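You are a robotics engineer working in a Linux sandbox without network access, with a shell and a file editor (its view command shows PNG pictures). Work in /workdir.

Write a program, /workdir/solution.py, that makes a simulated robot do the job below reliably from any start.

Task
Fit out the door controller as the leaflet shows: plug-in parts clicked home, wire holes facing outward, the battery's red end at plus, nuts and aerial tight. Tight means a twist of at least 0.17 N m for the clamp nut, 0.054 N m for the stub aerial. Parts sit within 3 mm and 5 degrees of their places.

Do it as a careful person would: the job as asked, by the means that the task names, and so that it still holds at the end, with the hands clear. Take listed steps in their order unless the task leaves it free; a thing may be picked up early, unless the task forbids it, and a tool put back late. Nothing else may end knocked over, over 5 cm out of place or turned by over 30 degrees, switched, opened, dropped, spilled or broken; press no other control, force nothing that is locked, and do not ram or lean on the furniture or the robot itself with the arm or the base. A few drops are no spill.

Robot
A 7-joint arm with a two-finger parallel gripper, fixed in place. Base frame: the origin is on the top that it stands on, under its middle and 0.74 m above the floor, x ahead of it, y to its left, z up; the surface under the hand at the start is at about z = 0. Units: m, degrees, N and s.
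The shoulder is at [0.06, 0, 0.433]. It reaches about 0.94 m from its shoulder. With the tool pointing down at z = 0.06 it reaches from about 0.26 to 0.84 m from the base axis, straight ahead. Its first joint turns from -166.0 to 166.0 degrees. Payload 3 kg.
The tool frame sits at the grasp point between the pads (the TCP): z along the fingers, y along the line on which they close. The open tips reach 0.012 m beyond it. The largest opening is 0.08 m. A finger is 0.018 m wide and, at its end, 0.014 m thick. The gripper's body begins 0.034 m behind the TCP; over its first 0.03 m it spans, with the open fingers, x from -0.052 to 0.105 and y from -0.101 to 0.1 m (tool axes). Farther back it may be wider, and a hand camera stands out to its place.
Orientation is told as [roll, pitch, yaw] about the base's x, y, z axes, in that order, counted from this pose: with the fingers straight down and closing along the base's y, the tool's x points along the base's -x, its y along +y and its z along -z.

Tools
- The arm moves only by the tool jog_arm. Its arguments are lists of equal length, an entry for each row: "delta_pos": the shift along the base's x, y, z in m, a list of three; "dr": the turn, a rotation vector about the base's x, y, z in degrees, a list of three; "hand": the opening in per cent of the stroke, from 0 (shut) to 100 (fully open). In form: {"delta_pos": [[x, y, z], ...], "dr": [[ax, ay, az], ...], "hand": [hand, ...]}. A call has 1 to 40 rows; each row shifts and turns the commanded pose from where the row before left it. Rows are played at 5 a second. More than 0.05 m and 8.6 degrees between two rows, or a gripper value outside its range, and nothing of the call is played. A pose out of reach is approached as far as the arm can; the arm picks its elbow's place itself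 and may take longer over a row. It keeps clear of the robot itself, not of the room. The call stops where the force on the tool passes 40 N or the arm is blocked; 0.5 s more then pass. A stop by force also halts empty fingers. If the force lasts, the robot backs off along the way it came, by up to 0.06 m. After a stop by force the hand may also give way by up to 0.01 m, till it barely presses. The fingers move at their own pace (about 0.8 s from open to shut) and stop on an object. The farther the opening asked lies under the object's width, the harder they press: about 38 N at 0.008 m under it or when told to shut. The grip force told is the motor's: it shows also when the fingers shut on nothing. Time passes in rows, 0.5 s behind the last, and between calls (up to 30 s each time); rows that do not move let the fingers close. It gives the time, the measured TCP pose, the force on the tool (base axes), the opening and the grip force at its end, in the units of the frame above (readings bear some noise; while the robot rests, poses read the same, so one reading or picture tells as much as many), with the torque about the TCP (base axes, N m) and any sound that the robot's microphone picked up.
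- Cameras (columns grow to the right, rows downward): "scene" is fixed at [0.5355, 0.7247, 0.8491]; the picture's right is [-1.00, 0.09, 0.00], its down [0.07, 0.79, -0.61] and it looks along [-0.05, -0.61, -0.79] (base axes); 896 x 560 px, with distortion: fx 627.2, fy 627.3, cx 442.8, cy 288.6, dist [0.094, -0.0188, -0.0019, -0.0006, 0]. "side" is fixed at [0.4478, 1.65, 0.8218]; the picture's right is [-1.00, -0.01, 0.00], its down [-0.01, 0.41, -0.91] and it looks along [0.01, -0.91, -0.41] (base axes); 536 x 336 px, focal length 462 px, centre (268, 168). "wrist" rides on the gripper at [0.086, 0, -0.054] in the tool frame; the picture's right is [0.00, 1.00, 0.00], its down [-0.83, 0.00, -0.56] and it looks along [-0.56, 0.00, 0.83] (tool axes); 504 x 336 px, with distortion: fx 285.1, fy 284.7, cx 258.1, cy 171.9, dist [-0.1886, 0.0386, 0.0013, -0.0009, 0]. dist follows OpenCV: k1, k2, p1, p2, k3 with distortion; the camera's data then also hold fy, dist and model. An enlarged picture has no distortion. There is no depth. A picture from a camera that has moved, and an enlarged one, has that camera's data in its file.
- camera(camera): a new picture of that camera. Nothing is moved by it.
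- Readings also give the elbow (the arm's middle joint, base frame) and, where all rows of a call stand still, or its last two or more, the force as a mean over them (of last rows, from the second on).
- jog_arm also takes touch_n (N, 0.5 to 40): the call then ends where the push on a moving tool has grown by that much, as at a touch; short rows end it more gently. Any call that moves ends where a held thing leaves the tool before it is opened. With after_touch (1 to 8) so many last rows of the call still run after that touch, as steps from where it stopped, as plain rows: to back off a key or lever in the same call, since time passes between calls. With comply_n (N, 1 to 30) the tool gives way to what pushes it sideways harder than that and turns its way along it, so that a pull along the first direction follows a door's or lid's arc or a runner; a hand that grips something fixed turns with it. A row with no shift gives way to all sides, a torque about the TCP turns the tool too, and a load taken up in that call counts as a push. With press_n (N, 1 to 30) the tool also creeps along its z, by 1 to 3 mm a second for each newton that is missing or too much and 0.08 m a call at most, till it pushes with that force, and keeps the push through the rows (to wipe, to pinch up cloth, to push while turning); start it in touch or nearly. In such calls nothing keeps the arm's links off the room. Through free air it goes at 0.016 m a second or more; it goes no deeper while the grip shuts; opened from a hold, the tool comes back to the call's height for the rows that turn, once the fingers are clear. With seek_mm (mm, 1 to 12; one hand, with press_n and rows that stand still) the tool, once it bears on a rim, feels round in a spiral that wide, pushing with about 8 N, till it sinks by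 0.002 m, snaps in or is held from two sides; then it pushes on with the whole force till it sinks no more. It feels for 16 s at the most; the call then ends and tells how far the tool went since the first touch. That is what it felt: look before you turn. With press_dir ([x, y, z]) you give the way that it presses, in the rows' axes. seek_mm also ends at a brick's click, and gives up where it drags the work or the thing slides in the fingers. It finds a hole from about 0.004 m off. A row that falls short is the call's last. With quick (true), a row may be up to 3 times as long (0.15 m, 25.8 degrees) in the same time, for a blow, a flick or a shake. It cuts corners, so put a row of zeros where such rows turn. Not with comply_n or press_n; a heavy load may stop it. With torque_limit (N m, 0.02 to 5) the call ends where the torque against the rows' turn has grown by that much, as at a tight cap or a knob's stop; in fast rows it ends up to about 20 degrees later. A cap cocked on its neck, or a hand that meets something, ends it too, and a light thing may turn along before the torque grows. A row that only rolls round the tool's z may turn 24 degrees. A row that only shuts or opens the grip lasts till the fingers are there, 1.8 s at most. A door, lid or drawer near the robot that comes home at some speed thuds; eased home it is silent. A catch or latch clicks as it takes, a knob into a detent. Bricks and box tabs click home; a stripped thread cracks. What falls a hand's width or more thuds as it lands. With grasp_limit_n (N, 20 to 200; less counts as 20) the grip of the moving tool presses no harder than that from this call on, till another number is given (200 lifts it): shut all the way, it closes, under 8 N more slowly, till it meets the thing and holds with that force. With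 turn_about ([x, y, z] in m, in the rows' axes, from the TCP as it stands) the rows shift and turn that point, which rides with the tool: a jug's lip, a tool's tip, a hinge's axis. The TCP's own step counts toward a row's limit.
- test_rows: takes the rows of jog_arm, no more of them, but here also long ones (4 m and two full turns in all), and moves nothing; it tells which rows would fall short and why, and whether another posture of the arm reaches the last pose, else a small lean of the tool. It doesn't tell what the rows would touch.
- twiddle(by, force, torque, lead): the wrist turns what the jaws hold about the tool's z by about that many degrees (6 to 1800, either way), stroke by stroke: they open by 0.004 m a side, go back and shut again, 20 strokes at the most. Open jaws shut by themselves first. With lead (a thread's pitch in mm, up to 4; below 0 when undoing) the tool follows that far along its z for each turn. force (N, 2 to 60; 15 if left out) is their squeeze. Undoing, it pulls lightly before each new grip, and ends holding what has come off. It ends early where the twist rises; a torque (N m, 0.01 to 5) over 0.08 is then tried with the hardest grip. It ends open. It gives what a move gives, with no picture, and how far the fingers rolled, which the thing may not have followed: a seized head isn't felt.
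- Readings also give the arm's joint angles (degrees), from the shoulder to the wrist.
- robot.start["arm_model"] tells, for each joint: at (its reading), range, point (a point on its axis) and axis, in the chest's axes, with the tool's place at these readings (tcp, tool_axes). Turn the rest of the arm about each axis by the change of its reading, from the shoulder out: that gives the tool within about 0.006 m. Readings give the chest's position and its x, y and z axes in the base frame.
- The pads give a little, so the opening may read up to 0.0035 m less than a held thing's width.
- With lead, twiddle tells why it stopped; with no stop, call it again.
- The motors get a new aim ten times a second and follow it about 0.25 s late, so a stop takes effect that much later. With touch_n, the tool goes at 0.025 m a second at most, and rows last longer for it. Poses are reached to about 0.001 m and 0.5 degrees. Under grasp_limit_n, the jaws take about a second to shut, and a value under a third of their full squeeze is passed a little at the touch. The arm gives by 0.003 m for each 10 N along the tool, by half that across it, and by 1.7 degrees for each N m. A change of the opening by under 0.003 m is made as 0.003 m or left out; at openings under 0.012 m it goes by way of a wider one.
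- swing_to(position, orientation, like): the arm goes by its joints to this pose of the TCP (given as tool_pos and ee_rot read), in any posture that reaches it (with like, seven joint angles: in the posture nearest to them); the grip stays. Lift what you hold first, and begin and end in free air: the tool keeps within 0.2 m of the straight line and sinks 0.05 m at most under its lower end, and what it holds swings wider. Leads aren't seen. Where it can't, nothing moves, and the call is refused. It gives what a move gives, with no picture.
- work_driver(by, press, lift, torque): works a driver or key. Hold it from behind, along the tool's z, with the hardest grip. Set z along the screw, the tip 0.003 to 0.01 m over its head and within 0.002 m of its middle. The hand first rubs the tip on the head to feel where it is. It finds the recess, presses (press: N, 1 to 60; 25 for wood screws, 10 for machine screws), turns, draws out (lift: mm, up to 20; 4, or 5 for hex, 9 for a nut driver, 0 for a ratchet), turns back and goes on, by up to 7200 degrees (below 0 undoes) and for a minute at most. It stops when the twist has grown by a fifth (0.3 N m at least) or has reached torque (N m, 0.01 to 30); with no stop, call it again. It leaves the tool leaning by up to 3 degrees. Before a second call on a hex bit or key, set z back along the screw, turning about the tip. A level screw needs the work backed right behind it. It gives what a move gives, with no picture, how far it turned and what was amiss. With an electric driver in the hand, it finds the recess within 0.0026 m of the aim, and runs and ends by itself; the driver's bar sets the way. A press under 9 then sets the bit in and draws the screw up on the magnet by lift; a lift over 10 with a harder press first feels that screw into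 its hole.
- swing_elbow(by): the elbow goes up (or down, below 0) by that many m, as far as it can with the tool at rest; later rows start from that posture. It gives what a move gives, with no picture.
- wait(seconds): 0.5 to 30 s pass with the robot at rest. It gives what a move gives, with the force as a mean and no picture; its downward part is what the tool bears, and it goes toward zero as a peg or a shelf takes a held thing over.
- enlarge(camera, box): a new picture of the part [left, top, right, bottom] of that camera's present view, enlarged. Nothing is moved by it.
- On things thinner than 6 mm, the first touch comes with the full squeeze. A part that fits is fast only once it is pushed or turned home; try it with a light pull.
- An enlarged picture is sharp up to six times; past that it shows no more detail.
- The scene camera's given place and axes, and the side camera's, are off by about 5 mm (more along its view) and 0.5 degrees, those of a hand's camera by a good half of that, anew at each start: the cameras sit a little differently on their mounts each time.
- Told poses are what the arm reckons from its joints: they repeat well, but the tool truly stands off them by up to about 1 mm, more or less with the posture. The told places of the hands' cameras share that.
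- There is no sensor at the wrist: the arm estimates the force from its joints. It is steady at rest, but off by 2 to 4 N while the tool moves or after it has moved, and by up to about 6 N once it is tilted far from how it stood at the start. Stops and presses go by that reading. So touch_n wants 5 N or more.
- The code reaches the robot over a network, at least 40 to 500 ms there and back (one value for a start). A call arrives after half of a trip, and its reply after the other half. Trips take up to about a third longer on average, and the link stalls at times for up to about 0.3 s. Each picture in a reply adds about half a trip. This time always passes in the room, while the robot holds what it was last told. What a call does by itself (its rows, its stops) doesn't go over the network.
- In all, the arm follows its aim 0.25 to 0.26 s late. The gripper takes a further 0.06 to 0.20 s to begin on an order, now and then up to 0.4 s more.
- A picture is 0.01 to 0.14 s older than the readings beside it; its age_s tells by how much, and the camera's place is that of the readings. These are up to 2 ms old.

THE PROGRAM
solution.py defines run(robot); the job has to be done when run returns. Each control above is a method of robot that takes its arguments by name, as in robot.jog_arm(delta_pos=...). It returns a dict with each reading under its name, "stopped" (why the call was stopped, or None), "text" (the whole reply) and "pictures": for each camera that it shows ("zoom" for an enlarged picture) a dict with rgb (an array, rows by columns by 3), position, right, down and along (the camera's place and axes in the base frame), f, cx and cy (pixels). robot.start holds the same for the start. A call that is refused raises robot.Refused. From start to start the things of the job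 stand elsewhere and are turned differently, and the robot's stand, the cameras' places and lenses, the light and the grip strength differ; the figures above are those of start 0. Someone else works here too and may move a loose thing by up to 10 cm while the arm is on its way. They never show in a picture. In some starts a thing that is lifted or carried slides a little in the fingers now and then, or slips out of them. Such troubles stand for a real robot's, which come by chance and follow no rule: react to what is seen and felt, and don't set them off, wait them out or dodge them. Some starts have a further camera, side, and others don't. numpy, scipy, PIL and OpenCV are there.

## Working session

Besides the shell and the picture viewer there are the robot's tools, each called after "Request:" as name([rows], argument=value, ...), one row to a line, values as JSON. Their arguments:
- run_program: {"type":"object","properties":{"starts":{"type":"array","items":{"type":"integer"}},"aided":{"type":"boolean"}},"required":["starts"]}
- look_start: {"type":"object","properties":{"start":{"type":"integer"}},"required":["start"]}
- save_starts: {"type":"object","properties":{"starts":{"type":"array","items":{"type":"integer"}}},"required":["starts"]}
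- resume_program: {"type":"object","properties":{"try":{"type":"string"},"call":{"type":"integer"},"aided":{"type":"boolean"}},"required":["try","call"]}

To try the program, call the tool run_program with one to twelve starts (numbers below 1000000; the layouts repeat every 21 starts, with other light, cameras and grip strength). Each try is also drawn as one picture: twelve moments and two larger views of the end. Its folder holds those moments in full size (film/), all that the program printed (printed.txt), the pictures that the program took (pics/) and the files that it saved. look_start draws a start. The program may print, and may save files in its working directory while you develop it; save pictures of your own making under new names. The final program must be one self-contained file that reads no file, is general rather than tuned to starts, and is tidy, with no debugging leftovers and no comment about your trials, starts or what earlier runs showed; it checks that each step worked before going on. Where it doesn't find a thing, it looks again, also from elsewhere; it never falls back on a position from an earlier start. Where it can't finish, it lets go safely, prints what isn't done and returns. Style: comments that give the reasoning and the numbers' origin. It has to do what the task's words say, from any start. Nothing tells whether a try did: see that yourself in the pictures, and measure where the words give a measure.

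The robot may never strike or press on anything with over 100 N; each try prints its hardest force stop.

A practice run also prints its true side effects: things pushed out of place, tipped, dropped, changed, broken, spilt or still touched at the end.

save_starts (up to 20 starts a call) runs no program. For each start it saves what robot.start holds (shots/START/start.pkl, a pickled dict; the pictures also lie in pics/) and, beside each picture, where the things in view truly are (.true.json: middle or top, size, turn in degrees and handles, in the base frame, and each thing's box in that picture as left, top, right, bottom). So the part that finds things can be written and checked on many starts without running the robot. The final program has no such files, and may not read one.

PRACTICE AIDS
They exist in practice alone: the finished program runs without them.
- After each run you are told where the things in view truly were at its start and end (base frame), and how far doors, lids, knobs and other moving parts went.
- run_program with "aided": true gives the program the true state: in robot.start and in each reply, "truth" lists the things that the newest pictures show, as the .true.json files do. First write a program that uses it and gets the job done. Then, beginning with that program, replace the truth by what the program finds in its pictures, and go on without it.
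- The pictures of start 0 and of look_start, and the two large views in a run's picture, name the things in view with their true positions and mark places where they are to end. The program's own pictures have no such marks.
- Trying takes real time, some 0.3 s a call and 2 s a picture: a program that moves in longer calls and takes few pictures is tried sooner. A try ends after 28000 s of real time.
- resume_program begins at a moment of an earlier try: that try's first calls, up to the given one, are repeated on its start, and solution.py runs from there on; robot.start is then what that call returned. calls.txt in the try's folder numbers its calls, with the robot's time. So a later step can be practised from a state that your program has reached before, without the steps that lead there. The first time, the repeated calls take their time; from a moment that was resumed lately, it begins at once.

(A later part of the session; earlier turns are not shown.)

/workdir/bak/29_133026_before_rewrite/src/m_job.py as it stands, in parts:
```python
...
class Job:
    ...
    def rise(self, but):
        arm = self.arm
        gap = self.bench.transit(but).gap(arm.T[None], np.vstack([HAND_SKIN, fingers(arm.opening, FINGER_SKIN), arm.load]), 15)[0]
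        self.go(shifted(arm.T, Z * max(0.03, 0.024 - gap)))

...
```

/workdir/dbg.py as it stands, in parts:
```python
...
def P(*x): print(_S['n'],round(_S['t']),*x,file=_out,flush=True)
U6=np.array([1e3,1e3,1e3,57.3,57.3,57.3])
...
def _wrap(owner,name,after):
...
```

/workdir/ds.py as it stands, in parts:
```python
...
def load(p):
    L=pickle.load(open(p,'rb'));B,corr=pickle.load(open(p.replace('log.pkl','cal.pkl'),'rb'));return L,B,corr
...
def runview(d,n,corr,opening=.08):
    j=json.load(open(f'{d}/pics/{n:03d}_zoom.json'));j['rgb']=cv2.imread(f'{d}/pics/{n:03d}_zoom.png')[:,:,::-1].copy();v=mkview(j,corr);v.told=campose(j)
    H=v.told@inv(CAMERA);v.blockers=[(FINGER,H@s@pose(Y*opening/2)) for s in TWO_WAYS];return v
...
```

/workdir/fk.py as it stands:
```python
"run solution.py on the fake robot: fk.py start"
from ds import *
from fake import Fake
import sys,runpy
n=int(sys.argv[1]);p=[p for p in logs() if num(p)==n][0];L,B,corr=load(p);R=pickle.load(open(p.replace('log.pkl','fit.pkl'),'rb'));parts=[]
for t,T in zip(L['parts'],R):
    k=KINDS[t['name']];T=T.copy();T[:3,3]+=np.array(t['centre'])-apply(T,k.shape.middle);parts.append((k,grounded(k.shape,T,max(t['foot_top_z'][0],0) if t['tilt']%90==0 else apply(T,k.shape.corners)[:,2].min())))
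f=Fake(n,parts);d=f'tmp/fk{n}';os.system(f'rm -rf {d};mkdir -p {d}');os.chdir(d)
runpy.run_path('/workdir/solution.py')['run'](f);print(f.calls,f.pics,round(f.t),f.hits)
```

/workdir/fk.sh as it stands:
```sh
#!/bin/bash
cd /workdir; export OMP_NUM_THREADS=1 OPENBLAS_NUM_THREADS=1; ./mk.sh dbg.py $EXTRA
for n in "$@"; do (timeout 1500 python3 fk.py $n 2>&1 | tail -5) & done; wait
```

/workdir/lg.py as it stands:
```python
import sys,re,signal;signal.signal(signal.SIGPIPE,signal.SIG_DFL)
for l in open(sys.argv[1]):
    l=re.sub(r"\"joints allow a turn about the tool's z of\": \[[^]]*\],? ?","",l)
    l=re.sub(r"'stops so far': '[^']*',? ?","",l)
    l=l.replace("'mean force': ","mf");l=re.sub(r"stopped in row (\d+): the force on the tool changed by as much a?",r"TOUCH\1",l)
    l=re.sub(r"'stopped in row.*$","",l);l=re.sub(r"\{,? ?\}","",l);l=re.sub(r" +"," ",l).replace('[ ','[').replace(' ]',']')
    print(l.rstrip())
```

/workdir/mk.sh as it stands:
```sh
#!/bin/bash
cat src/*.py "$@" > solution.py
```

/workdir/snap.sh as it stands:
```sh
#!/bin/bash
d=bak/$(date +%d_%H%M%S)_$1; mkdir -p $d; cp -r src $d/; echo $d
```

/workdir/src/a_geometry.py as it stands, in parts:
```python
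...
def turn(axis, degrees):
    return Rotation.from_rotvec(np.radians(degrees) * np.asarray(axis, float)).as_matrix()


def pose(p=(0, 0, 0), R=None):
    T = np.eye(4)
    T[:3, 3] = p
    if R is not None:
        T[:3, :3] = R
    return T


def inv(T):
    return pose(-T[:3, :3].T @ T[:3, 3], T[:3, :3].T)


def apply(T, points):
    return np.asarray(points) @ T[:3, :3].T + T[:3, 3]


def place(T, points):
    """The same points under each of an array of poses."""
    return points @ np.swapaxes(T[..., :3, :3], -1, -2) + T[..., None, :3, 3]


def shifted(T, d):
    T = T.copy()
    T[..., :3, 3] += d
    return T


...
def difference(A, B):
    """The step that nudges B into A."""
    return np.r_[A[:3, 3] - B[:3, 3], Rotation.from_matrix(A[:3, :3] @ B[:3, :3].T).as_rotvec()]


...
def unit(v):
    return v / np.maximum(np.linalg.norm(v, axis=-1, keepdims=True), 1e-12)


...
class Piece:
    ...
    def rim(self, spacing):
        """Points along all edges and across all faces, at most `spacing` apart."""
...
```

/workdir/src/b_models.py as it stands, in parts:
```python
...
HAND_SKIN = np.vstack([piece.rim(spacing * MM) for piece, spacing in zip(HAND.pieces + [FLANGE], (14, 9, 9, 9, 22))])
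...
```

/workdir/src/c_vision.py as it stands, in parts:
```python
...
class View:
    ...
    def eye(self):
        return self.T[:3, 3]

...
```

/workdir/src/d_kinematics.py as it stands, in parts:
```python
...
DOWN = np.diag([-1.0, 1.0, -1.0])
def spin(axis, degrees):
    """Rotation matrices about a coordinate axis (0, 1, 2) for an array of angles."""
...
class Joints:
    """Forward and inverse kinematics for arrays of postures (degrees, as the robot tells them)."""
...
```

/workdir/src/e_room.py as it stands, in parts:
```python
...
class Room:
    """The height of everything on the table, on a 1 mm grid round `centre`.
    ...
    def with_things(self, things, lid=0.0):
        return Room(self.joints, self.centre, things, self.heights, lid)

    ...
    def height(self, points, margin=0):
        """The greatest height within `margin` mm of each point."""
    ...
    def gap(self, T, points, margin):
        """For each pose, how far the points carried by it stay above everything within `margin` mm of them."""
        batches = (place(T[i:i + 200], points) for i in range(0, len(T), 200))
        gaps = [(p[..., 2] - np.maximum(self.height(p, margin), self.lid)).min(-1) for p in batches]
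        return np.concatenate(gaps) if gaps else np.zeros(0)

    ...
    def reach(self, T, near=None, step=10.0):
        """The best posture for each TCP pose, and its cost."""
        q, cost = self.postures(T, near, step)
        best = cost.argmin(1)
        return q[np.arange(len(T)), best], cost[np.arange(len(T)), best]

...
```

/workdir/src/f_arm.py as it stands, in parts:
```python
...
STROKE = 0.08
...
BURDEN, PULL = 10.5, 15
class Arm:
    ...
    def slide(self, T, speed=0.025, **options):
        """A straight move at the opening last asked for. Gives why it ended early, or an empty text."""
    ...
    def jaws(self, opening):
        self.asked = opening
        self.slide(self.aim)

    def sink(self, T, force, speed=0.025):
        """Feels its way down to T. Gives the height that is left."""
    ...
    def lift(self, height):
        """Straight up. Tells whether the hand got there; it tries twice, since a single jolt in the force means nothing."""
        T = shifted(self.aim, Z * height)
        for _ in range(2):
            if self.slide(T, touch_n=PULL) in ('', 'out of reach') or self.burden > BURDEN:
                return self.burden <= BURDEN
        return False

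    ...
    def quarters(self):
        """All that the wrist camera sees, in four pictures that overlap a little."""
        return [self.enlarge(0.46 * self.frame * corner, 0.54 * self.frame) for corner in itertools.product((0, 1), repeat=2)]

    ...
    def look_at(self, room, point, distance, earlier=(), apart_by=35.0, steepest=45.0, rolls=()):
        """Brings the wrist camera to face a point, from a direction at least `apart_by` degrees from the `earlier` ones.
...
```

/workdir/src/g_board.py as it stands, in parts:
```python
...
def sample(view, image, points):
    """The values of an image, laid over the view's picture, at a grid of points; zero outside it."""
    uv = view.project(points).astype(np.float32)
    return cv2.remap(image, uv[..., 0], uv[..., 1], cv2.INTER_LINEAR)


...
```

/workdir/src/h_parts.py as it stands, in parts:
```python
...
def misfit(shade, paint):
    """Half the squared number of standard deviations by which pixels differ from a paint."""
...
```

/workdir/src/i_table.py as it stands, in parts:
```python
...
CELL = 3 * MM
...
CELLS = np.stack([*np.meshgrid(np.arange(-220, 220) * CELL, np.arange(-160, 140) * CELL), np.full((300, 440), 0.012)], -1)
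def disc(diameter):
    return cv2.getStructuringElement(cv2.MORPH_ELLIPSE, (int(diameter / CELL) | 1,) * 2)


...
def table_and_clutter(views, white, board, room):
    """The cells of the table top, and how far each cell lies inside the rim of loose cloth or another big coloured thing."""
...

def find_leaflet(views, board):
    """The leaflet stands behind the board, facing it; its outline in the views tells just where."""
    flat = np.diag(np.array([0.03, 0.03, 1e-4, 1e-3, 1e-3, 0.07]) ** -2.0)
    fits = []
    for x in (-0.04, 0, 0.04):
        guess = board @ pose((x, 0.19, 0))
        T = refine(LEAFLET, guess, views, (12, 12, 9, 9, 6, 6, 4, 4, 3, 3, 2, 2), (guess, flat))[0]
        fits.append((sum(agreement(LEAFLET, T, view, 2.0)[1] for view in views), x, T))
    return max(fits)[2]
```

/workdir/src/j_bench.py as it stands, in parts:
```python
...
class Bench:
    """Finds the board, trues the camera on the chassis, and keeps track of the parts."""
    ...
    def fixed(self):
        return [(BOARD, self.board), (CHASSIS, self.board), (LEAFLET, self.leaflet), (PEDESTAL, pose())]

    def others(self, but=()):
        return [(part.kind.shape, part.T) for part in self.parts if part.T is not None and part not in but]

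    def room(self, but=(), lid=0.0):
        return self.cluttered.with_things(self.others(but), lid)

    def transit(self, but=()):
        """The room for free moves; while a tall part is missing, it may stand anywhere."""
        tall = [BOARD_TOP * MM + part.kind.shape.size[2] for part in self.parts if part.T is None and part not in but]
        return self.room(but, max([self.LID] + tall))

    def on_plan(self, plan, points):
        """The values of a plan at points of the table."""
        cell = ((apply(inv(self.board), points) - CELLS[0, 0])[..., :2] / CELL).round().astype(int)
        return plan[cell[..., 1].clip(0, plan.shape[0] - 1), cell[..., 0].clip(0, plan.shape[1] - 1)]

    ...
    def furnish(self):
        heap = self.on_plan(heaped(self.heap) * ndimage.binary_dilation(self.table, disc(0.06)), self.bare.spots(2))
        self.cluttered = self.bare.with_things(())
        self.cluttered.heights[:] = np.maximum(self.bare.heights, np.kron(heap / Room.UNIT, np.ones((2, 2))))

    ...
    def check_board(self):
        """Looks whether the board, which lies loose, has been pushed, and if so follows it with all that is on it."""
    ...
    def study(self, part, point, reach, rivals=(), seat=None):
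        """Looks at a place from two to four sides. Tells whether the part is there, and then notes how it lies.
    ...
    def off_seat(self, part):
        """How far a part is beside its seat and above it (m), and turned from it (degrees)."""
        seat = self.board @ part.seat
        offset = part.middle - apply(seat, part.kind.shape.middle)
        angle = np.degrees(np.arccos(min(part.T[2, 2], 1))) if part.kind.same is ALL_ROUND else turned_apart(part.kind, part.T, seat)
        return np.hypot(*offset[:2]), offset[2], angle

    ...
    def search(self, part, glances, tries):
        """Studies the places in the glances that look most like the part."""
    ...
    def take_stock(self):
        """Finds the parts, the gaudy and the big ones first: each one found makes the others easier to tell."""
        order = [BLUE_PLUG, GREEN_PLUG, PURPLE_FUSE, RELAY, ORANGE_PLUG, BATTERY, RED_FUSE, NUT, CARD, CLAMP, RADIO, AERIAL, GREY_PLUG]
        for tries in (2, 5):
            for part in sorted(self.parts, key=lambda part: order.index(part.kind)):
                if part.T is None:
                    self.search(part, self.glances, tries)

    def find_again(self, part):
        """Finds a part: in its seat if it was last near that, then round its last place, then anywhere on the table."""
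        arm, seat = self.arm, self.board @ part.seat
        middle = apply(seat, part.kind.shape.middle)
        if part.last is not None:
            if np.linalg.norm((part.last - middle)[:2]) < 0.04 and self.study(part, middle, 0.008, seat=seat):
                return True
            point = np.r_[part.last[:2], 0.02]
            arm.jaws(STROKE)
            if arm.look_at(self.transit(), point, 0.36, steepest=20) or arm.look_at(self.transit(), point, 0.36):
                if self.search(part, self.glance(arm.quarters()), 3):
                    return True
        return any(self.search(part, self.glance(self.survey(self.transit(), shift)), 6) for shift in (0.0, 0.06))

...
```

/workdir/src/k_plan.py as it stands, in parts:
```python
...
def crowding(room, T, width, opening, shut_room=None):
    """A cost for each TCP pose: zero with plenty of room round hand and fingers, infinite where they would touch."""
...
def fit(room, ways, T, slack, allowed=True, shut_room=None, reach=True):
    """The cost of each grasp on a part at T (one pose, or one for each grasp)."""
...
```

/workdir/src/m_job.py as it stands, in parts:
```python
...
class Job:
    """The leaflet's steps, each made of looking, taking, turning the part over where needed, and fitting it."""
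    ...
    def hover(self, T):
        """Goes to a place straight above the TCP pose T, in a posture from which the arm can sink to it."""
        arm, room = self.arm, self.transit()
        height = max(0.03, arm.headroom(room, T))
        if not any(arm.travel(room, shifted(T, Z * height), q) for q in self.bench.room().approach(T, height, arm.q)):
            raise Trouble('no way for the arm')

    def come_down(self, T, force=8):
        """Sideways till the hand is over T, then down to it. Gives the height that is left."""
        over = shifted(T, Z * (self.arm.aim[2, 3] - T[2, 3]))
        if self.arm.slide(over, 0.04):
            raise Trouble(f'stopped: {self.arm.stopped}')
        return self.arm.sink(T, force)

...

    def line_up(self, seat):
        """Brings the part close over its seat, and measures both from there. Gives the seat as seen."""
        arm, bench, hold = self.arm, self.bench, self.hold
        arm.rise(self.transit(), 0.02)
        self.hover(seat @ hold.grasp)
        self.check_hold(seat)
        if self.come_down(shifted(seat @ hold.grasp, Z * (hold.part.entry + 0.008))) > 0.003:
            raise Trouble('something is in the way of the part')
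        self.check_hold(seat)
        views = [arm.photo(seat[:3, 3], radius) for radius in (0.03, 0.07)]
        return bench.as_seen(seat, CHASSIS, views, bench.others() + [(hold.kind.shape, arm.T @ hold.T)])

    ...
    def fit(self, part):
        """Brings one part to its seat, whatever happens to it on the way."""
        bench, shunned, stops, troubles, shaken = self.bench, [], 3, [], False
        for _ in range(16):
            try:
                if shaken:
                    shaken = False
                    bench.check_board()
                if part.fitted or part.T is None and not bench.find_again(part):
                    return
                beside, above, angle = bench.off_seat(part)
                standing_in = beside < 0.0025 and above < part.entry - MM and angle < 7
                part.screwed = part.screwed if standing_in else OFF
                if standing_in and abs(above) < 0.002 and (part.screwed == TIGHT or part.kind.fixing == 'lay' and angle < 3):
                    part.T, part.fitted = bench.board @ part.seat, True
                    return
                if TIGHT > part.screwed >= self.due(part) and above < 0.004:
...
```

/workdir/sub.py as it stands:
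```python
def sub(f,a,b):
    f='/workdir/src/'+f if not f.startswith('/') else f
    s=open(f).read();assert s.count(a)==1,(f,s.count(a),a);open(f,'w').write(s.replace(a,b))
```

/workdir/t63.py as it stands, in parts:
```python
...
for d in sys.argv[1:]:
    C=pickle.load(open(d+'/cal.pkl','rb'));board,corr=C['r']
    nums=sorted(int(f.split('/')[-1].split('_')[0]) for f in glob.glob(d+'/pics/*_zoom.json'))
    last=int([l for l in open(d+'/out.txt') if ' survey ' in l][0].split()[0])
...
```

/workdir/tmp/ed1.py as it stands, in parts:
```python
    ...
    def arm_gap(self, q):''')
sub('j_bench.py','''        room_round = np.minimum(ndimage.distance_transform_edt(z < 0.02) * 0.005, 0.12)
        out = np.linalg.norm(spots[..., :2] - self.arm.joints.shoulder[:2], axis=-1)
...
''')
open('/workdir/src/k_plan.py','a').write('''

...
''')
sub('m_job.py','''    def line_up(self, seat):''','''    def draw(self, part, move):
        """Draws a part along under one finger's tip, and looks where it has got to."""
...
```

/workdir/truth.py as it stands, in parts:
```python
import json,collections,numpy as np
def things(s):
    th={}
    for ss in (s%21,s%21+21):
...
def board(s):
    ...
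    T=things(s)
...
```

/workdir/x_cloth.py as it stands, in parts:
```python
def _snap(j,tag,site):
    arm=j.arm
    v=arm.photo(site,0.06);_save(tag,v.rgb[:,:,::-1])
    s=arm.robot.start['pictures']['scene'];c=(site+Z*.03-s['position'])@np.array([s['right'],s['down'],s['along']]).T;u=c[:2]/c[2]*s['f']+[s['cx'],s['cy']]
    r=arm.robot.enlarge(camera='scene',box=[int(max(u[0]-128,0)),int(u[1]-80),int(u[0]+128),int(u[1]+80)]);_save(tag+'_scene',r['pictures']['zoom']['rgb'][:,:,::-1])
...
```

```bash
cd /workdir && cat > tmp/ed2.py <<'EOF'
import sys; sys.path.insert(0,'/workdir')
from sub import sub
sub('i_table.py','''def find_leaflet(views, board):''','''def peeping(glances):
    """A plan of how much each cell looks like bare metal with no mat near it, as where a part peeps out of cloth."""
    metal, mat, weight = np.zeros(CELLS.shape[:2]), np.zeros(CELLS.shape[:2]), np.full(CELLS.shape[:2], 0.02)
    for glance in glances:
        (light, red, green), on_mat = glance.shade.T, misfit(glance.shade, 'mat') < 3
        metal[glance.cells] += glance.share * ((np.hypot(red, green) < 0.12) & (light > -0.7) & ~on_mat)
        mat[glance.cells] += glance.share * on_mat
        weight[glance.cells] += glance.share
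    # Along a cloth's rim its colour and the mat's blend to grey.
    return cv2.GaussianBlur(metal / weight, (0, 0), 1) * (1 - cv2.dilate(mat / weight, disc(0.012)))


def find_leaflet(views, board):''')
open('/workdir/src/k_plan.py','a').write('''

PINCH = 0.04  # the opening from which the jaws gather cloth


def peel(spot, room, solid, inside):
    """A way to fold back the cloth over a spot: the TCP pose of the pinch, and the shift that lays it aside; or None.

    solid is the room without cloth, and inside tells how far points lie inside a cloth's rim.
    """
    bearings = np.arange(0, 360, 10)
    outs = spin(2, bearings) @ X
    # 40 mm away the pads do not catch the part itself. A flap's free end is where the cloth round about is lowest.
    sites = (spot + 0.04 * outs) * [1, 1, 0]
    sites[:, 2] = solid.height(sites, 8) + 0.016
    own = 20 * np.abs(inside(sites) - 0.015) + 10 * room.height(sites, 30)
    inward, rows = unit(inside(spot + 0.02 * outs) @ outs), []
    for k in np.flatnonzero((inside(sites) > 0.006) & (inside(spot + 0.02 * outs) > 0)):
        for side, askew, lean in itertools.product((0, 180), (0, 15, -15, 30, -30), (0, 15, -15)):
            hand = pose(sites[k], spin(2, bearings[k] + side + askew) @ spin(1, lean) @ DOWN)
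            # Nothing may end 50 mm out of its place.
            rows.append((hand, 0.04 * unit(outs[k] + inward), own[k] + (abs(askew) + abs(lean)) / 150))
    if not rows:
        return None
    hands, ways, cost = (np.array(column) for column in zip(*rows))
    for T in (hands, np.array([shifted(hand, way + Z * 0.015) for hand, way in zip(hands, ways)])):
        # The hand may brush the cloth, whose height is only guessed.
        cost += crowding(solid, T, 0, PINCH) + room.reach(T)[1] + 40 * np.maximum(0.005 - room.gap(T, HAND_SKIN, 5), 0)
    return (hands[cost.argmin()], ways[cost.argmin()]) if cost.min() < 4 else None
''')
sub('j_bench.py','''    def find_again(self, part):''','''    def look_over(self, point):
        """Glances at the table round a point, from above."""
        self.arm.jaws(STROKE)
        there = self.arm.look_at(self.transit(), point, 0.36, steepest=20) or self.arm.look_at(self.transit(), point, 0.36)
        return self.glance(self.arm.quarters()) if there else []

    def note_cloth(self, point, glances):
        """Maps the cloth round a point anew, after it has been moved."""
        seen = table_and_clutter([glance.view for glance in glances], self.white, self.board, self.bare)[1]
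        cloth = np.where(np.linalg.norm(apply(self.board, CELLS) - point, axis=-1) < 0.09, seen, self.heap) > 0
        self.heap = CELL * cv2.distanceTransform(cloth.astype(np.uint8), cv2.DIST_L2, 5)
        self.furnish()

    def find_again(self, part):''')
sub('j_bench.py','''        arm, seat = self.arm, self.board @ part.seat
        middle = apply(seat, part.kind.shape.middle)''','''        seat = self.board @ part.seat
        middle = apply(seat, part.kind.shape.middle)''')
sub('j_bench.py','''            point = np.r_[part.last[:2], 0.02]
            arm.jaws(STROKE)
            if arm.look_at(self.transit(), point, 0.36, steepest=20) or arm.look_at(self.transit(), point, 0.36):
                if self.search(part, self.glance(arm.quarters()), 3):
                    return True
''','''            if self.search(part, self.look_over(np.r_[part.last[:2], 0.02]), 3):
                return True
''')
sub('m_job.py','''    def line_up(self, seat):''','''    def uncover(self, part):
        """Folds back the rim of a cloth where metal peeps out of it, and looks there. Tells whether the part is found."""
        arm, bench = self.arm, self.bench
        grid, plan = apply(bench.board, CELLS), peeping(bench.glances)
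        for _ in range(3):
            plan *= (bench.heap > 0.008) & (bench.heap < 0.04) & ndimage.binary_erosion(bench.table, disc(0.04))
            # A fuse's blade makes about 0.2 on this plan, a cloth's hem up to 0.1.
            if plan.max() < 0.08:
                break
            spot = grid.reshape(-1, 3)[plan.argmax()]
            move = peel(spot, bench.room(), bench.bare.with_things(bench.others()), functools.partial(bench.on_plan, bench.heap))
            plan *= np.linalg.norm(grid - spot, axis=-1) > 0.03
            if move:
                hand, way = move
                self.loose = PINCH
                arm.jaws(PINCH)
                self.hover(hand)
                self.come_down(hand, 6)
                arm.jaws(0)
                if arm.lift(0.08):
                    arm.slide(shifted(arm.aim, way), touch_n=PULL)
                arm.sink(shifted(arm.aim, Z * (hand[2, 3] + 0.015 - arm.aim[2, 3])), 6)
                arm.jaws(PINCH)
                arm.rise(self.transit(), 0.08)
                glances = bench.look_over(spot)
                if glances:
                    bench.note_cloth(spot, glances)
                if bench.study(part, spot * [1, 1, 0.5], 0.02) or bench.search(part, glances, 2):
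                    return True
                plan = np.maximum(plan, peeping(glances))
        return False

    def line_up(self, seat):''')
sub('m_job.py','''part.T is None and not bench.find_again(part):''','''part.T is None and not (bench.find_again(part) or self.uncover(part)):''')
EOF
python3 tmp/ed2.py && cat >> dbg.py <<'EOF'
_wrap(_G,'peel',lambda r,dt,s,*a:P('PEEL',s,r and (r[0][:3,3]*1e3,Rotation.from_matrix(r[0][:3,:3]@DOWN).as_euler('xyz',degrees=True),r[1]*1e3),round(dt,1)))
_wrap(Job,'uncover',lambda r,dt,*a:P('UNCOVER',r))
EOF
cat > t65.py <<'EOF'
from t54 import *
for n in (10,31,52):
    b=Bench.__new__(Bench);b.arm=type('A',(),{})();b.arm.joints=Joints(pickle.load(open('/workdir/shots/0/start.pkl','rb')))
    b.board,b.leaflet,b.white,b.table,b.heap,G=pickle.load(open(f'tmp/gl{n}.pkl','rb'));b.parts=[];b.bare=Room(b.arm.joints,b.board[:3,3],b.fixed());b.furnish()
    gl=[type('G',(),dict(cells=c,share=s,shade=h))() for c,s,h,_ in G]
    plan_=peeping(gl)*(b.heap > 0.008) * (b.heap < 0.04) * ndimage.binary_erosion(b.table, disc(0.04));spot=apply(b.board,CELLS).reshape(-1,3)[plan_.argmax()]
    t=time.time();m=peel(spot,b.room(),b.bare,functools.partial(b.on_plan,b.heap))
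    print(n,plan_.max(),spot,m and (m[0][:3,3],Rotation.from_matrix(m[0][:3,:3]@DOWN).as_euler('xyz',degrees=True),m[1],b.on_plan(b.heap,m[0][:3,3]),b.room().gap(m[0][None],HAND_SKIN,5)),b.on_plan(b.heap,np.array([.512,.25,0])),time.time()-t)
EOF
python3 t65.py
```

```text
10 0.1578013743979138 [0.492 0.283 0.012] (array([0.522, 0.257, 0.016]), array([  0.,   0., -70.]), array([ 0.034, -0.021,  0.   ]), np.float32(0.0131814), array([0.006])) 0.012 0.41817474365234375
31 0.21366229194427422 [0.492 0.284 0.012] (array([0.522, 0.258, 0.016]), array([  0.,   0., -70.]), array([ 0.034, -0.021,  0.   ]), np.float32(0.012599999), array([0.005])) 0.0131814 0.4724595546722412
52 0.26003522299415993 [0.492 0.283 0.012] (array([0.522, 0.257, 0.016]), array([  0.,   0., -70.]), array([ 0.034, -0.022,  0.   ]), np.float32(0.012599999), array([0.005])) 0.0131814 0.4496948719024658
```

```bash
cd /workdir && cat > x_sel.py <<'EOF'

def _w(j):
    b=j.bench;b.take_stock()
    if b.parts[0].T is None or b.parts[0].middle[0]>.45: j.fit(b.parts[0])
    else:
        for p in sorted(b.parts[6:8],key=lambda p:p.middle[1] if p.T is not None else -9)[:1]: j.fit(p)
    true=b.board;wrong=shifted(true@pose(R=turn(Z,2)),np.array([.03,-.012,0]))
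    for p in b.parts:
        if p.T is not None and b.bare.height(p.middle)>0: p.T=wrong@inv(true)@p.T
    b.board=wrong;b.bare=Room(j.arm.joints,wrong[:3,3],b.fixed());b.check_board();P('BOARD ERROR',(difference(b.board,true)*U6).round(2))
Job.work=_w
EOF
./snap.sh drag1; EXTRA=x_sel.py timeout 570 ./fk.sh 12 1; for n in 12 1; do tail -8 tmp/fk$n/out.txt | cut -c1-200; done
```

```text
bak/30_032224_drag1
Not done: purple fuse, grey plug, blue plug, green plug, orange plug, relay, relay, radio module, speech card, battery, battery clamp, clamp nut, clamp nut, stub aerial
225 115 251 []
Not done: red fuse, purple fuse, grey plug, blue plug, green plug, orange plug, relay, radio module, speech card, battery, battery clamp, clamp nut, clamp nut, stub aerial
242 121 267 []
223 248     jog {'touch_n': 15} [ 0.   0.  35.1] z 146.6 F [0, 0, 0] o 24.0  
225 251 match_board 0.91
225 251    settled d043 [-1.  -1.1 -1.2 -0.   0.  -0.7]
225 251    agree 0.07
225 251    settled d044 [-0.3  1.4 -0.2  0.   0.1  0. ]
225 251    agree 0.45
225 251 CHECK_BOARD [-30.  12.   0.   0.   0.  -2.] 1.6
225 251 BOARD ERROR [-0.05  0.03  0.    0.    0.    0.02]
240 265     jog {'touch_n': 15} [ 0.   0.  53.4] z 138.0 F [0, 0, 0] o 33.0  
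242 267 match_board 0.89
242 267    settled d051 [-1.5  1.2 -1.  -0.   0.   0.6]
242 267    agree 0.06
242 267    settled d052 [ 1.8 -0.9 -0.1  0.   0.  -0. ]
242 267    agree 0.4
242 267 CHECK_BOARD [-30.   11.8  -0.    0.    0.   -2. ] 1.6
242 267 BOARD ERROR [ 0.01 -0.16 -0.    0.    0.   -0.01]
```

```bash
cd /workdir && python3 -c "
from sub import sub
sub('j_bench.py','if share > 0.4 and','if share > 0.2 and')" && ./mk.sh dbg.py x_sel.py && python3 -m py_compile solution.py
```

```text
(no output)
```

Request:
run_program(starts=[10,31,52,15,36], aided=true)

```text
start 10: the program ran to its end; ended at 718 s after 413 calls; force stops 0; side effects: none; picture: runs/021_start10/film.png
truly, at the start (base frame, m): standby battery middle [0.255, -0.255, 0.036], turned -90.0 degrees; battery clamp middle [0.4, -0.13, 0.013], turned 83.0 degrees; orange terminal plug middle [0.332, 0.241, 0.016], turned 171.0 degrees; green terminal plug middle [0.193, 0.42, 0.008], turned 75.0 degrees; blue terminal plug middle [0.331, 0.357, 0.011], turned -174.0 degrees; grey terminal plug middle [0.194, 0.246, 0.016], turned -23.0 degrees; lock relay middle [0.417, 0.362, 0.015], turned 83.0 degrees; lock relay middle [0.405, 0.09, 0.019], turned -80.0 degrees; purple plug-in fuse middle [0.318, 0.419, 0.003], turned 55.0 degrees; speech card middle [0.379, 0.14, 0.024], turned -90.0 degrees; radio module middle [0.095, -0.288, 0.01], turned -57.0 degrees; clamp nut middle [0.299, -0.373, 0.016], turned 113.0 degrees; clamp nut middle [0.315, -0.443, 0.016], turned 85.0 degrees; stub aerial middle [0.38, -0.35, 0.041], turned -90.0 degrees; controller leaflet middle [0.558, -0.035, 0.133], turned -90.0 degrees; yellow duster middle [0.567, -0.472, 0.021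], its own corners [[0.652, -0.428, 0.001], [0.613, -0.516, 0.001], [0.617, -0.501, 0.003], [0.511, -0.382, 0.001]], 22% lying open
truly, at the end (base frame, m): standby battery middle [0.255, -0.255, 0.036], turned -90.0 degrees; battery clamp middle [0.4, -0.13, 0.013], turned 83.0 degrees; orange terminal plug middle [0.332, 0.241, 0.016], turned 171.0 degrees; green terminal plug middle [0.193, 0.42, 0.008], turned 75.0 degrees; blue terminal plug middle [0.331, 0.357, 0.011], turned -174.0 degrees; grey terminal plug middle [0.194, 0.246, 0.016], turned -23.0 degrees; lock relay middle [0.417, 0.362, 0.015], turned 83.0 degrees; lock relay middle [0.405, 0.09, 0.019], turned -80.0 degrees; purple plug-in fuse middle [0.318, 0.419, 0.003], turned 55.0 degrees; speech card middle [0.379, 0.14, 0.024], turned -90.0 degrees; radio module middle [0.095, -0.288, 0.01], turned -57.0 degrees; clamp nut middle [0.299, -0.373, 0.016], turned 113.0 degrees; clamp nut middle [0.315, -0.443, 0.016], turned 85.0 degrees; stub aerial middle [0.38, -0.35, 0.041], turned -90.0 degrees; controller leaflet middle [0.558, -0.035, 0.133], turned -90.0 degrees; controller chassis middle [0.285, -0.05, 0.046], turned -90.0 degrees
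Not done: red fuse, purple fuse, grey plug, blue plug, green plug, orange plug, relay, relay, radio module, speech card, battery, battery clamp, clamp nut, clamp nut, stub aerial

start 31: the program ran to its end; ended at 609 s after 389 calls; force stops 0; side effects: none; picture: runs/021_start31/film.png
truly, at the start (base frame, m): standby battery middle [0.255, -0.255, 0.036], turned -90.0 degrees; battery clamp middle [0.4, -0.13, 0.013], turned 83.0 degrees; orange terminal plug middle [0.332, 0.241, 0.016], turned 171.0 degrees; green terminal plug middle [0.193, 0.42, 0.008], turned 75.0 degrees; blue terminal plug middle [0.331, 0.357, 0.011], turned -174.0 degrees; grey terminal plug middle [0.194, 0.246, 0.016], turned -23.0 degrees; lock relay middle [0.417, 0.362, 0.015], turned 83.0 degrees; lock relay middle [0.405, 0.09, 0.019], turned -80.0 degrees; purple plug-in fuse middle [0.318, 0.419, 0.003], turned 55.0 degrees; red plug-in fuse middle [0.491, 0.275, 0.005], turned -45.0 degrees; speech card middle [0.379, 0.14, 0.024], turned -90.0 degrees; radio module middle [0.095, -0.288, 0.01], turned -57.0 degrees; clamp nut middle [0.299, -0.373, 0.016], turned 113.0 degrees; clamp nut middle [0.315, -0.443, 0.016], turned 85.0 degrees; stub aerial middle [0.38, -0.35, 0.041], turned -90.0 degrees; orange t-shirt middle [0.567, 0.383, 0.044], its own corners (two of the hem, then the upper outer ends) [[0.473, 0.375, 0.004], [0.577, 0.402, 0.002], [0.486, 0.253, 0.01], [0.498, 0.442, 0.001]], the middle of its top edge [0.677, 0.351, 0.004], 12% lying open
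truly, at the end (base frame, m): standby battery middle [0.255, -0.255, 0.036], turned -90.0 degrees; battery clamp middle [0.4, -0.13, 0.013], turned 83.0 degrees; orange terminal plug middle [0.332, 0.241, 0.016], turned 171.0 degrees; green terminal plug middle [0.193, 0.42, 0.008], turned 75.0 degrees; blue terminal plug middle [0.331, 0.357, 0.011], turned -174.0 degrees; grey terminal plug middle [0.194, 0.246, 0.016], turned -23.0 degrees; lock relay middle [0.417, 0.362, 0.015], turned 83.0 degrees; lock relay middle [0.405, 0.09, 0.019], turned -80.0 degrees; purple plug-in fuse middle [0.318, 0.419, 0.003], turned 55.0 degrees; red plug-in fuse middle [0.526, 0.253, 0.013], turned -17.0 degrees; speech card middle [0.379, 0.14, 0.024], turned -90.0 degrees; radio module middle [0.095, -0.288, 0.01], turned -57.0 degrees; clamp nut middle [0.299, -0.373, 0.016], turned 113.0 degrees; clamp nut middle [0.315, -0.443, 0.016], turned 85.0 degrees; stub aerial middle [0.38, -0.35, 0.041], turned -90.0 degrees; controller leaflet middle [0.558, -0.035, 0.133], turned -90.0 degrees
Not done: red fuse, purple fuse, grey plug, blue plug, green plug, orange plug, relay, relay, radio module, speech card, battery, battery clamp, clamp nut, clamp nut, stub aerial

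start 52: the program ran to its end; ended at 684 s after 409 calls; force stops 0; side effects: none; picture: runs/021_start52/film.png
truly, at the start (base frame, m): standby battery middle [0.255, -0.255, 0.036], turned -90.0 degrees; battery clamp middle [0.4, -0.13, 0.013], turned 83.0 degrees; orange terminal plug middle [0.332, 0.241, 0.016], turned 171.0 degrees; green terminal plug middle [0.193, 0.42, 0.008], turned 75.0 degrees; blue terminal plug middle [0.331, 0.357, 0.011], turned -174.0 degrees; grey terminal plug middle [0.194, 0.246, 0.016], turned -23.0 degrees; lock relay middle [0.417, 0.362, 0.015], turned 83.0 degrees; lock relay middle [0.405, 0.09, 0.019], turned -80.0 degrees; purple plug-in fuse middle [0.318, 0.419, 0.003], turned 55.0 degrees; red plug-in fuse middle [0.491, 0.275, 0.005], turned -45.0 degrees; speech card middle [0.379, 0.14, 0.024], turned -90.0 degrees; radio module middle [0.095, -0.288, 0.01], turned -57.0 degrees; clamp nut middle [0.299, -0.373, 0.016], turned 113.0 degrees; clamp nut middle [0.315, -0.443, 0.016], turned 85.0 degrees; stub aerial middle [0.38, -0.35, 0.041], turned -90.0 degrees; controller leaflet middle [0.558, -0.035, 0.133], turned -90.0 degrees
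truly, at the end (base frame, m): standby battery middle [0.224, -0.306, 0.036], turned -90.0 degrees; battery clamp middle [0.4, -0.13, 0.013], turned 83.0 degrees; orange terminal plug middle [0.332, 0.241, 0.016], turned 171.0 degrees; green terminal plug middle [0.193, 0.42, 0.008], turned 75.0 degrees; blue terminal plug middle [0.331, 0.357, 0.011], turned -174.0 degrees; grey terminal plug middle [0.194, 0.246, 0.016], turned -23.0 degrees; lock relay middle [0.417, 0.362, 0.015], turned 83.0 degrees; lock relay middle [0.405, 0.09, 0.019], turned -80.0 degrees; purple plug-in fuse middle [0.318, 0.419, 0.003], turned 55.0 degrees; red plug-in fuse middle [0.524, 0.249, 0.011], turned 0.0 degrees; speech card middle [0.379, 0.14, 0.024], turned -90.0 degrees; radio module middle [0.095, -0.288, 0.01], turned -57.0 degrees; clamp nut middle [0.299, -0.373, 0.016], turned 113.0 degrees; clamp nut middle [0.315, -0.443, 0.016], turned 85.0 degrees; stub aerial middle [0.38, -0.35, 0.041], turned -90.0 degrees; controller leaflet middle [0.558, -0.035, 0.133], turned -90.0 degrees
Not done: red fuse, purple fuse, grey plug, blue plug, green plug, orange plug, relay, relay, radio module, speech card, battery, battery clamp, clamp nut, clamp nut, stub aerial

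start 15: the program ran to its end; ended at 356 s after 201 calls; force stops 0; side effects: none; picture: runs/021_start15/film.png
truly, at the start (base frame, m): standby battery middle [0.195, -0.255, 0.036], turned 180.0 degrees; battery clamp middle [0.089, -0.474, 0.01], turned -102.0 degrees; orange terminal plug middle [0.656, -0.331, 0.016], turned -61.0 degrees; green terminal plug middle [0.827, -0.287, 0.008], turned 180.0 degrees; blue terminal plug middle [0.73, -0.307, 0.018], turned -9.0 degrees; grey terminal plug middle [0.714, -0.188, 0.016], turned -140.0 degrees; lock relay middle [0.82, -0.17, 0.014], turned -26.0 degrees; lock relay middle [0.625, -0.571, 0.011], turned 87.0 degrees; purple plug-in fuse middle [0.776, -0.235, 0.011], turned -106.0 degrees; red plug-in fuse middle [0.668, -0.117, 0.003], turned -32.0 degrees; speech card middle [0.59, -0.379, 0.024], turned 180.0 degrees; radio module middle [0.32, -0.423, 0.018], turned -178.0 degrees; clamp nut middle [0.101, -0.316, 0.016], turned -129.0 degrees; clamp nut middle [0.079, -0.261, 0.016], turned -7.0 degrees; stub aerial middle [0.1, -0.38, 0.041], turned 180.0 degrees; controller chassis middle [0.4, -0.285, 0.046], turned 180.0 degrees
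truly, at the end (base frame, m): standby battery middle [0.195, -0.255, 0.036], turned 180.0 degrees; battery clamp middle [0.089, -0.474, 0.01], turned -102.0 degrees; orange terminal plug middle [0.656, -0.331, 0.016], turned -61.0 degrees; green terminal plug middle [0.827, -0.287, 0.008], turned 180.0 degrees; blue terminal plug middle [0.73, -0.307, 0.018], turned -9.0 degrees; grey terminal plug middle [0.714, -0.188, 0.016], turned -140.0 degrees; lock relay middle [0.82, -0.17, 0.014], turned -26.0 degrees; lock relay middle [0.625, -0.571, 0.011], turned 87.0 degrees; purple plug-in fuse middle [0.776, -0.235, 0.011], turned -106.0 degrees; red plug-in fuse middle [0.382, -0.277, 0.03], turned 0.0 degrees; speech card middle [0.59, -0.379, 0.024], turned 180.0 degrees; radio module middle [0.32, -0.423, 0.018], turned -178.0 degrees; clamp nut middle [0.101, -0.316, 0.016], turned -129.0 degrees; clamp nut middle [0.079, -0.261, 0.016], turned -7.0 degrees; stub aerial middle [0.1, -0.38, 0.041], turned 180.0 degrees; controller chassis middle [0.4, -0.285, 0.046], turned 180.0 degrees
Not done: purple fuse, grey plug, blue plug, green plug, orange plug, relay, relay, radio module, speech card, battery, battery clamp, clamp nut, clamp nut, stub aerial

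start 36: the program ran to its end; ended at 355 s after 196 calls; force stops 0; side effects: none; picture: runs/021_start36/film.png
truly, at the start (base frame, m): standby battery middle [0.195, -0.255, 0.036], turned 180.0 degrees; battery clamp middle [0.089, -0.474, 0.01], turned -102.0 degrees; orange terminal plug middle [0.656, -0.331, 0.016], turned -61.0 degrees; green terminal plug middle [0.827, -0.287, 0.008], turned 180.0 degrees; blue terminal plug middle [0.73, -0.307, 0.018], turned -9.0 degrees; grey terminal plug middle [0.714, -0.188, 0.016], turned -140.0 degrees; lock relay middle [0.82, -0.17, 0.014], turned -26.0 degrees; lock relay middle [0.625, -0.571, 0.011], turned 87.0 degrees; purple plug-in fuse middle [0.776, -0.235, 0.011], turned -106.0 degrees; red plug-in fuse middle [0.668, -0.117, 0.003], turned -32.0 degrees; speech card middle [0.59, -0.379, 0.024], turned 180.0 degrees; radio module middle [0.32, -0.423, 0.018], turned -178.0 degrees; clamp nut middle [0.101, -0.316, 0.016], turned -129.0 degrees; clamp nut middle [0.079, -0.261, 0.016], turned -7.0 degrees; stub aerial middle [0.1, -0.38, 0.041], turned 180.0 degrees; controller leaflet middle [0.373, -0.587, 0.133], turned -180.0 degrees
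truly, at the end (base frame, m): standby battery middle [0.195, -0.255, 0.036], turned 180.0 degrees; battery clamp middle [0.089, -0.474, 0.01], turned -102.0 degrees; orange terminal plug middle [0.656, -0.331, 0.016], turned -61.0 degrees; green terminal plug middle [0.827, -0.287, 0.008], turned 180.0 degrees; blue terminal plug middle [0.73, -0.307, 0.018], turned -9.0 degrees; grey terminal plug middle [0.714, -0.188, 0.016], turned -140.0 degrees; lock relay middle [0.82, -0.17, 0.014], turned -26.0 degrees; lock relay middle [0.625, -0.571, 0.011], turned 87.0 degrees; purple plug-in fuse middle [0.776, -0.235, 0.011], turned -106.0 degrees; red plug-in fuse middle [0.382, -0.277, 0.03], turned 0.0 degrees; speech card middle [0.59, -0.379, 0.024], turned 180.0 degrees; radio module middle [0.32, -0.423, 0.018], turned -178.0 degrees; clamp nut middle [0.101, -0.316, 0.016], turned -129.0 degrees; clamp nut middle [0.079, -0.261, 0.016], turned -7.0 degrees; stub aerial middle [0.1, -0.38, 0.041], turned 180.0 degrees; controller chassis middle [0.4, -0.285, 0.046], turned 180.0 degrees
Not done: purple fuse, grey plug, blue plug, green plug, orange plug, relay, relay, radio module, speech card, battery, battery clamp, clamp nut, clamp nut, stub aerial
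```

```bash
cd /workdir; for n in 10 31 52; do echo == $n; python3 lg.py runs/021_start$n/out.txt | sed -n '/find_again/,$p' | grep -v interpret | cut -c1-150; cat runs/021_start$n/truth.txt | uniq -f1 | tail -4; done; for n in 15 36; do tail -7 runs/021_start$n/out.txt; done
```

```text
== 10
375 639 find_again red fuse False
375 639 PEEL [0.49 0.28 0.01] (array([522.45, 257.33, 16.]), array([0., 0., -70.]), array([33.9 , -21.23, 0.])) 0.4
380 652 jog {'touch_n': 6} [0. 0. -66.6] z 19.5 F [1.6, 1.8, 2.4] o 40.0 TOUCH14
381 654 jog {'touch_n': 6} [0. 0. -3.5] z 19.5 F [-0.1, 1.1, 2.1] o 39.9 TOUCH1
383 660 jog {'touch_n': 15} [0. 0. 80.] z 98.2 F [0.9, 1.4, -1.6] o 6.0
384 663 jog {'touch_n': 15} [33.9 -21.2 0.] z 98.4 F [-0.4, 1.8, -1.5] o 6.0
385 666 jog {'touch_n': 6} [0. 0. -68.5] z 29.4 F [0.0, 1.2, 1.2] o 6.0
387 676 jog {'touch_n': 15} [0. 0. 175.8] z 205.5 F [1.0, 1.1, -2.1] o 40.0
403 701 jog {'touch_n': 15} [0. 0. 56.7] z 230.5 F [1.2, 0.1, -2.4] o 80.0
409 710 UNCOVER False
409 710 FAILED red fuse cpu 156 real 2265
410 713 jog {'touch_n': 15} [0. 0. 14.5] z 142.0 F [-0.1, 0.0, -0.6] o 80.0
413 718 match_board 0.56
413 718 settled d057 [-1.3 -0.1 0. 0. 0. -0.6]
413 718 agree 0.09
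413 718 settled d058 [1.3 0. -0.6 -0.2 -0.2 -0.4]
413 718 agree 0.37
413 718 CHECK_BOARD [-30.2 11.8 0. 0. 0. -1.9] 1.8
413 718 BOARD ERROR [-0.17 -0.17 0. 0. 0. 0.11]
232 red plug-in fuse [0.491, 0.275, 0.005] -45.0 89 [0.002, 0.009]
287 red plug-in fuse [0.492, 0.275, 0.005] -46.0 88 [0.002, 0.009]
391 red plug-in fuse [0.522, 0.25, 0.012] -13.0 134 [0.0, 0.024]
== 31
354 540 find_again red fuse False
354 540 PEEL [0.49 0.28 0.01] (array([522.49, 257.99, 16.]), array([0., 0., -70.]), array([34.44, -20.34, 0.])) 0.3
359 552 jog {'touch_n': 6} [0. 0. -66.6] z 17.3 F [0.6, -0.8, 4.6] o 40.0
361 558 jog {'touch_n': 15} [0. 0. 80.] z 96.0 F [2.2, -0.6, 1.2] o 5.9
362 560 jog {'touch_n': 15} [34.4 -20.3 0.] z 95.1 F [0.6, -0.4, 1.0] o 5.7
363 563 jog {'touch_n': 6} [0. 0. -65.] z 30.8 F [1.0, -1.9, 1.8] o 5.7
365 572 jog {'touch_n': 15} [0. 0. 179.8] z 210.8 F [1.8, -0.6, 0.5] o 39.7
386 602 UNCOVER False
386 602 FAILED red fuse cpu 147 real 1936
389 609 match_board 0.77
389 609 settled d053 [-1.7 0.8 -1.1 0.1 0. -1.]
389 609 agree 0.08
389 609 settled d054 [1.2 -1.6 -1.4 0.1 -0.1 -1.1]
389 609 agree 0.37
389 609 CHECK_BOARD [-30.2 12. 0. 0. 0. -2.1] 1.8
389 609 BOARD ERROR [-0.23 0.05 0. 0. 0. -0.08]
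209 red plug-in fuse [0.491, 0.275, 0.005] -45.0 88 [0.002, 0.009]
368 red plug-in fuse [0.526, 0.253, 0.013] -17.0 136 [0.0, 0.026]
== 52
374 613 find_again red fuse False
374 613 PEEL [0.49 0.28 0.01] (array([522.85, 256.57, 16.]), array([0., 0., -70.]), array([33.86, -21.3 , 0.])) 0.4
379 626 jog {'touch_n': 6} [0. 0. -66.6] z 17.2 F [-0.5, -2.1, 6.6] o 40.0
381 632 jog {'touch_n': 15} [0. 0. 80.] z 95.8 F [-0.4, -3.0, 1.1] o 6.5
382 634 jog {'touch_n': 15} [33.9 -21.3 0.] z 95.5 F [0.4, -0.8, 0.4] o 6.5
383 637 jog {'touch_n': 6} [0. 0. -65.] z 30.3 F [0.2, -1.3, 1.2] o 6.5
385 647 jog {'touch_n': 15} [0. 0. 194.9] z 225.5 F [1.2, -1.6, 2.3] o 40.3
405 675 UNCOVER False
405 675 FAILED red fuse cpu 163 real 2018
409 684 match_board 0.77
409 684 settled d057 [-1.7 1.3 -1.1 0. 0.1 -0.9]
409 684 agree 0.08
409 684 settled d058 [1.2 -1. -1.6 0.2 -0.1 -0.5]
409 684 agree 0.35
409 684 CHECK_BOARD [-30.2 12.7 -0. 0. 0. -2.] 1.7
409 684 BOARD ERROR [-0.21 0.72 -0. 0. 0. -0.01]
218 red plug-in fuse [0.491, 0.275, 0.005] -45.0 89 [0.002, 0.009]
371 red plug-in fuse [0.492, 0.274, 0.005] -45.0 88 [0.002, 0.009]
388 red plug-in fuse [0.524, 0.249, 0.011] 0.0 124 [0.0, 0.023]
201 356 match_board 0.74
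201 356    settled d038 [-0.6 -0.5  2.3 -0.   0.   0.7]
201 356    agree 0.07
201 356    settled d039 [-0.4  2.1 -0.6  0.1  0.1  0.5]
201 356    agree 0.38
201 356 CHECK_BOARD [-30.4  11.2   0.    0.    0.   -2. ] 1.5
201 356 BOARD ERROR [-0.44 -0.83  0.    0.    0.   -0.04]
196 354 match_board 0.74
196 354    settled d040 [-0.2 -0.3  2.1 -0.   0.   0.8]
196 354    agree 0.08
196 354    settled d041 [-0.1  1.4 -1.   0.2  0.1  0.5]
196 354    agree 0.42
196 354 CHECK_BOARD [-30.1  12.   -0.    0.    0.   -2. ] 1.9
196 354 BOARD ERROR [-0.1  -0.01 -0.    0.    0.   -0.01]
```

```bash
cd /workdir && python3 - <<'EOF'
import glob,cv2,numpy as np
ims=[]
for f in sorted(glob.glob('runs/020_start*/d*before.jpg')+glob.glob('runs/020_start*/d*hover.jpg')):
    im=cv2.imread(f);cv2.putText(im,f[5:],(3,14),0,.5,(255,255,255),1);ims.append(cv2.resize(im,(450,296)))
for f in sorted(glob.glob('runs/020_start31/d*up[02]_scene.jpg')):
    im=cv2.imread(f);cv2.putText(im,f[5:],(3,14),0,.5,(255,255,255),1);ims.append(cv2.resize(im,(450,296)))
ims+=[ims[0]*0]*(9-len(ims));cv2.imwrite('v/m1.png',np.vstack([np.hstack(ims[i:i+3]) for i in range(0,9,3)]))
EOF
python3 - <<'EOF'
import sys;sys.path.insert(0,'/workdir')
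from ds import *
d='/workdir/runs/020_start52';board,corr=pickle.load(open(d+'/cal.pkl','rb'))['r']
nums=sorted(int(f.split('/')[-1].split('_')[0]) for f in glob.glob(d+'/pics/*_zoom.json'))
out=[]
for n in nums:
    if n<98: continue
    j=json.load(open(f'{d}/pics/{n:03d}_zoom.json'))
    if j['position'][2]>.7: continue
    v=runview(d,n,corr);print(n,v.eye.round(3))
    if len(out)<1:
        g=np.stack([*np.meshgrid(np.arange(.45,.59,.0002),np.arange(.34,.21,-.0002)),np.full((650,700),.012)][:3],-1) if 0 else None
        xs,ys=np.meshgrid(np.arange(700)*.0002+.45,.34-np.arange(650)*.0002);im=sample(v,v.rgb,np.stack([xs,ys,0*xs+.012],-1))[:,:,::-1].copy()
        for x in np.arange(.46,.59,.02):
            u=int((x-.45)/.0002);cv2.line(im,(u,0),(u,650),(255,255,255),1);cv2.putText(im,f'{x:.2f}',(u+2,12),0,.4,(255,255,255))
        for y in np.arange(.22,.34,.02):
            u=int((.34-y)/.0002);cv2.line(im,(0,u),(700,u),(255,255,255),1);cv2.putText(im,f'{y:.2f}',(2,u-2),0,.4,(255,255,255))
        out.append(im)
cv2.imwrite('/workdir/v/m2.png',out[0])
EOF
```

```text
98 [0.178 0.155 0.233]
99 [0.178 0.155 0.233]
100 [0.178 0.155 0.233]
104 [0.253 0.053 0.183]
105 [0.253 0.053 0.183]
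106 [0.253 0.053 0.183]
109 [ 0.369 -0.04   0.183]
110 [ 0.369 -0.04   0.183]
111 [ 0.369 -0.04   0.183]
113 [ 0.23  -0.094  0.183]
114 [ 0.23  -0.094  0.183]
116 [ 0.23  -0.094  0.183]
119 [0.492 0.277 0.255]
122 [0.424 0.157 0.214]
127 [0.496 0.334 0.162]
131 [0.496 0.334 0.071]
135 [0.497 0.334 0.071]
138 [0.496 0.334 0.099]
141 [0.496 0.334 0.129]
145 [0.496 0.334 0.16 ]
152 [0.489 0.36  0.239]
```

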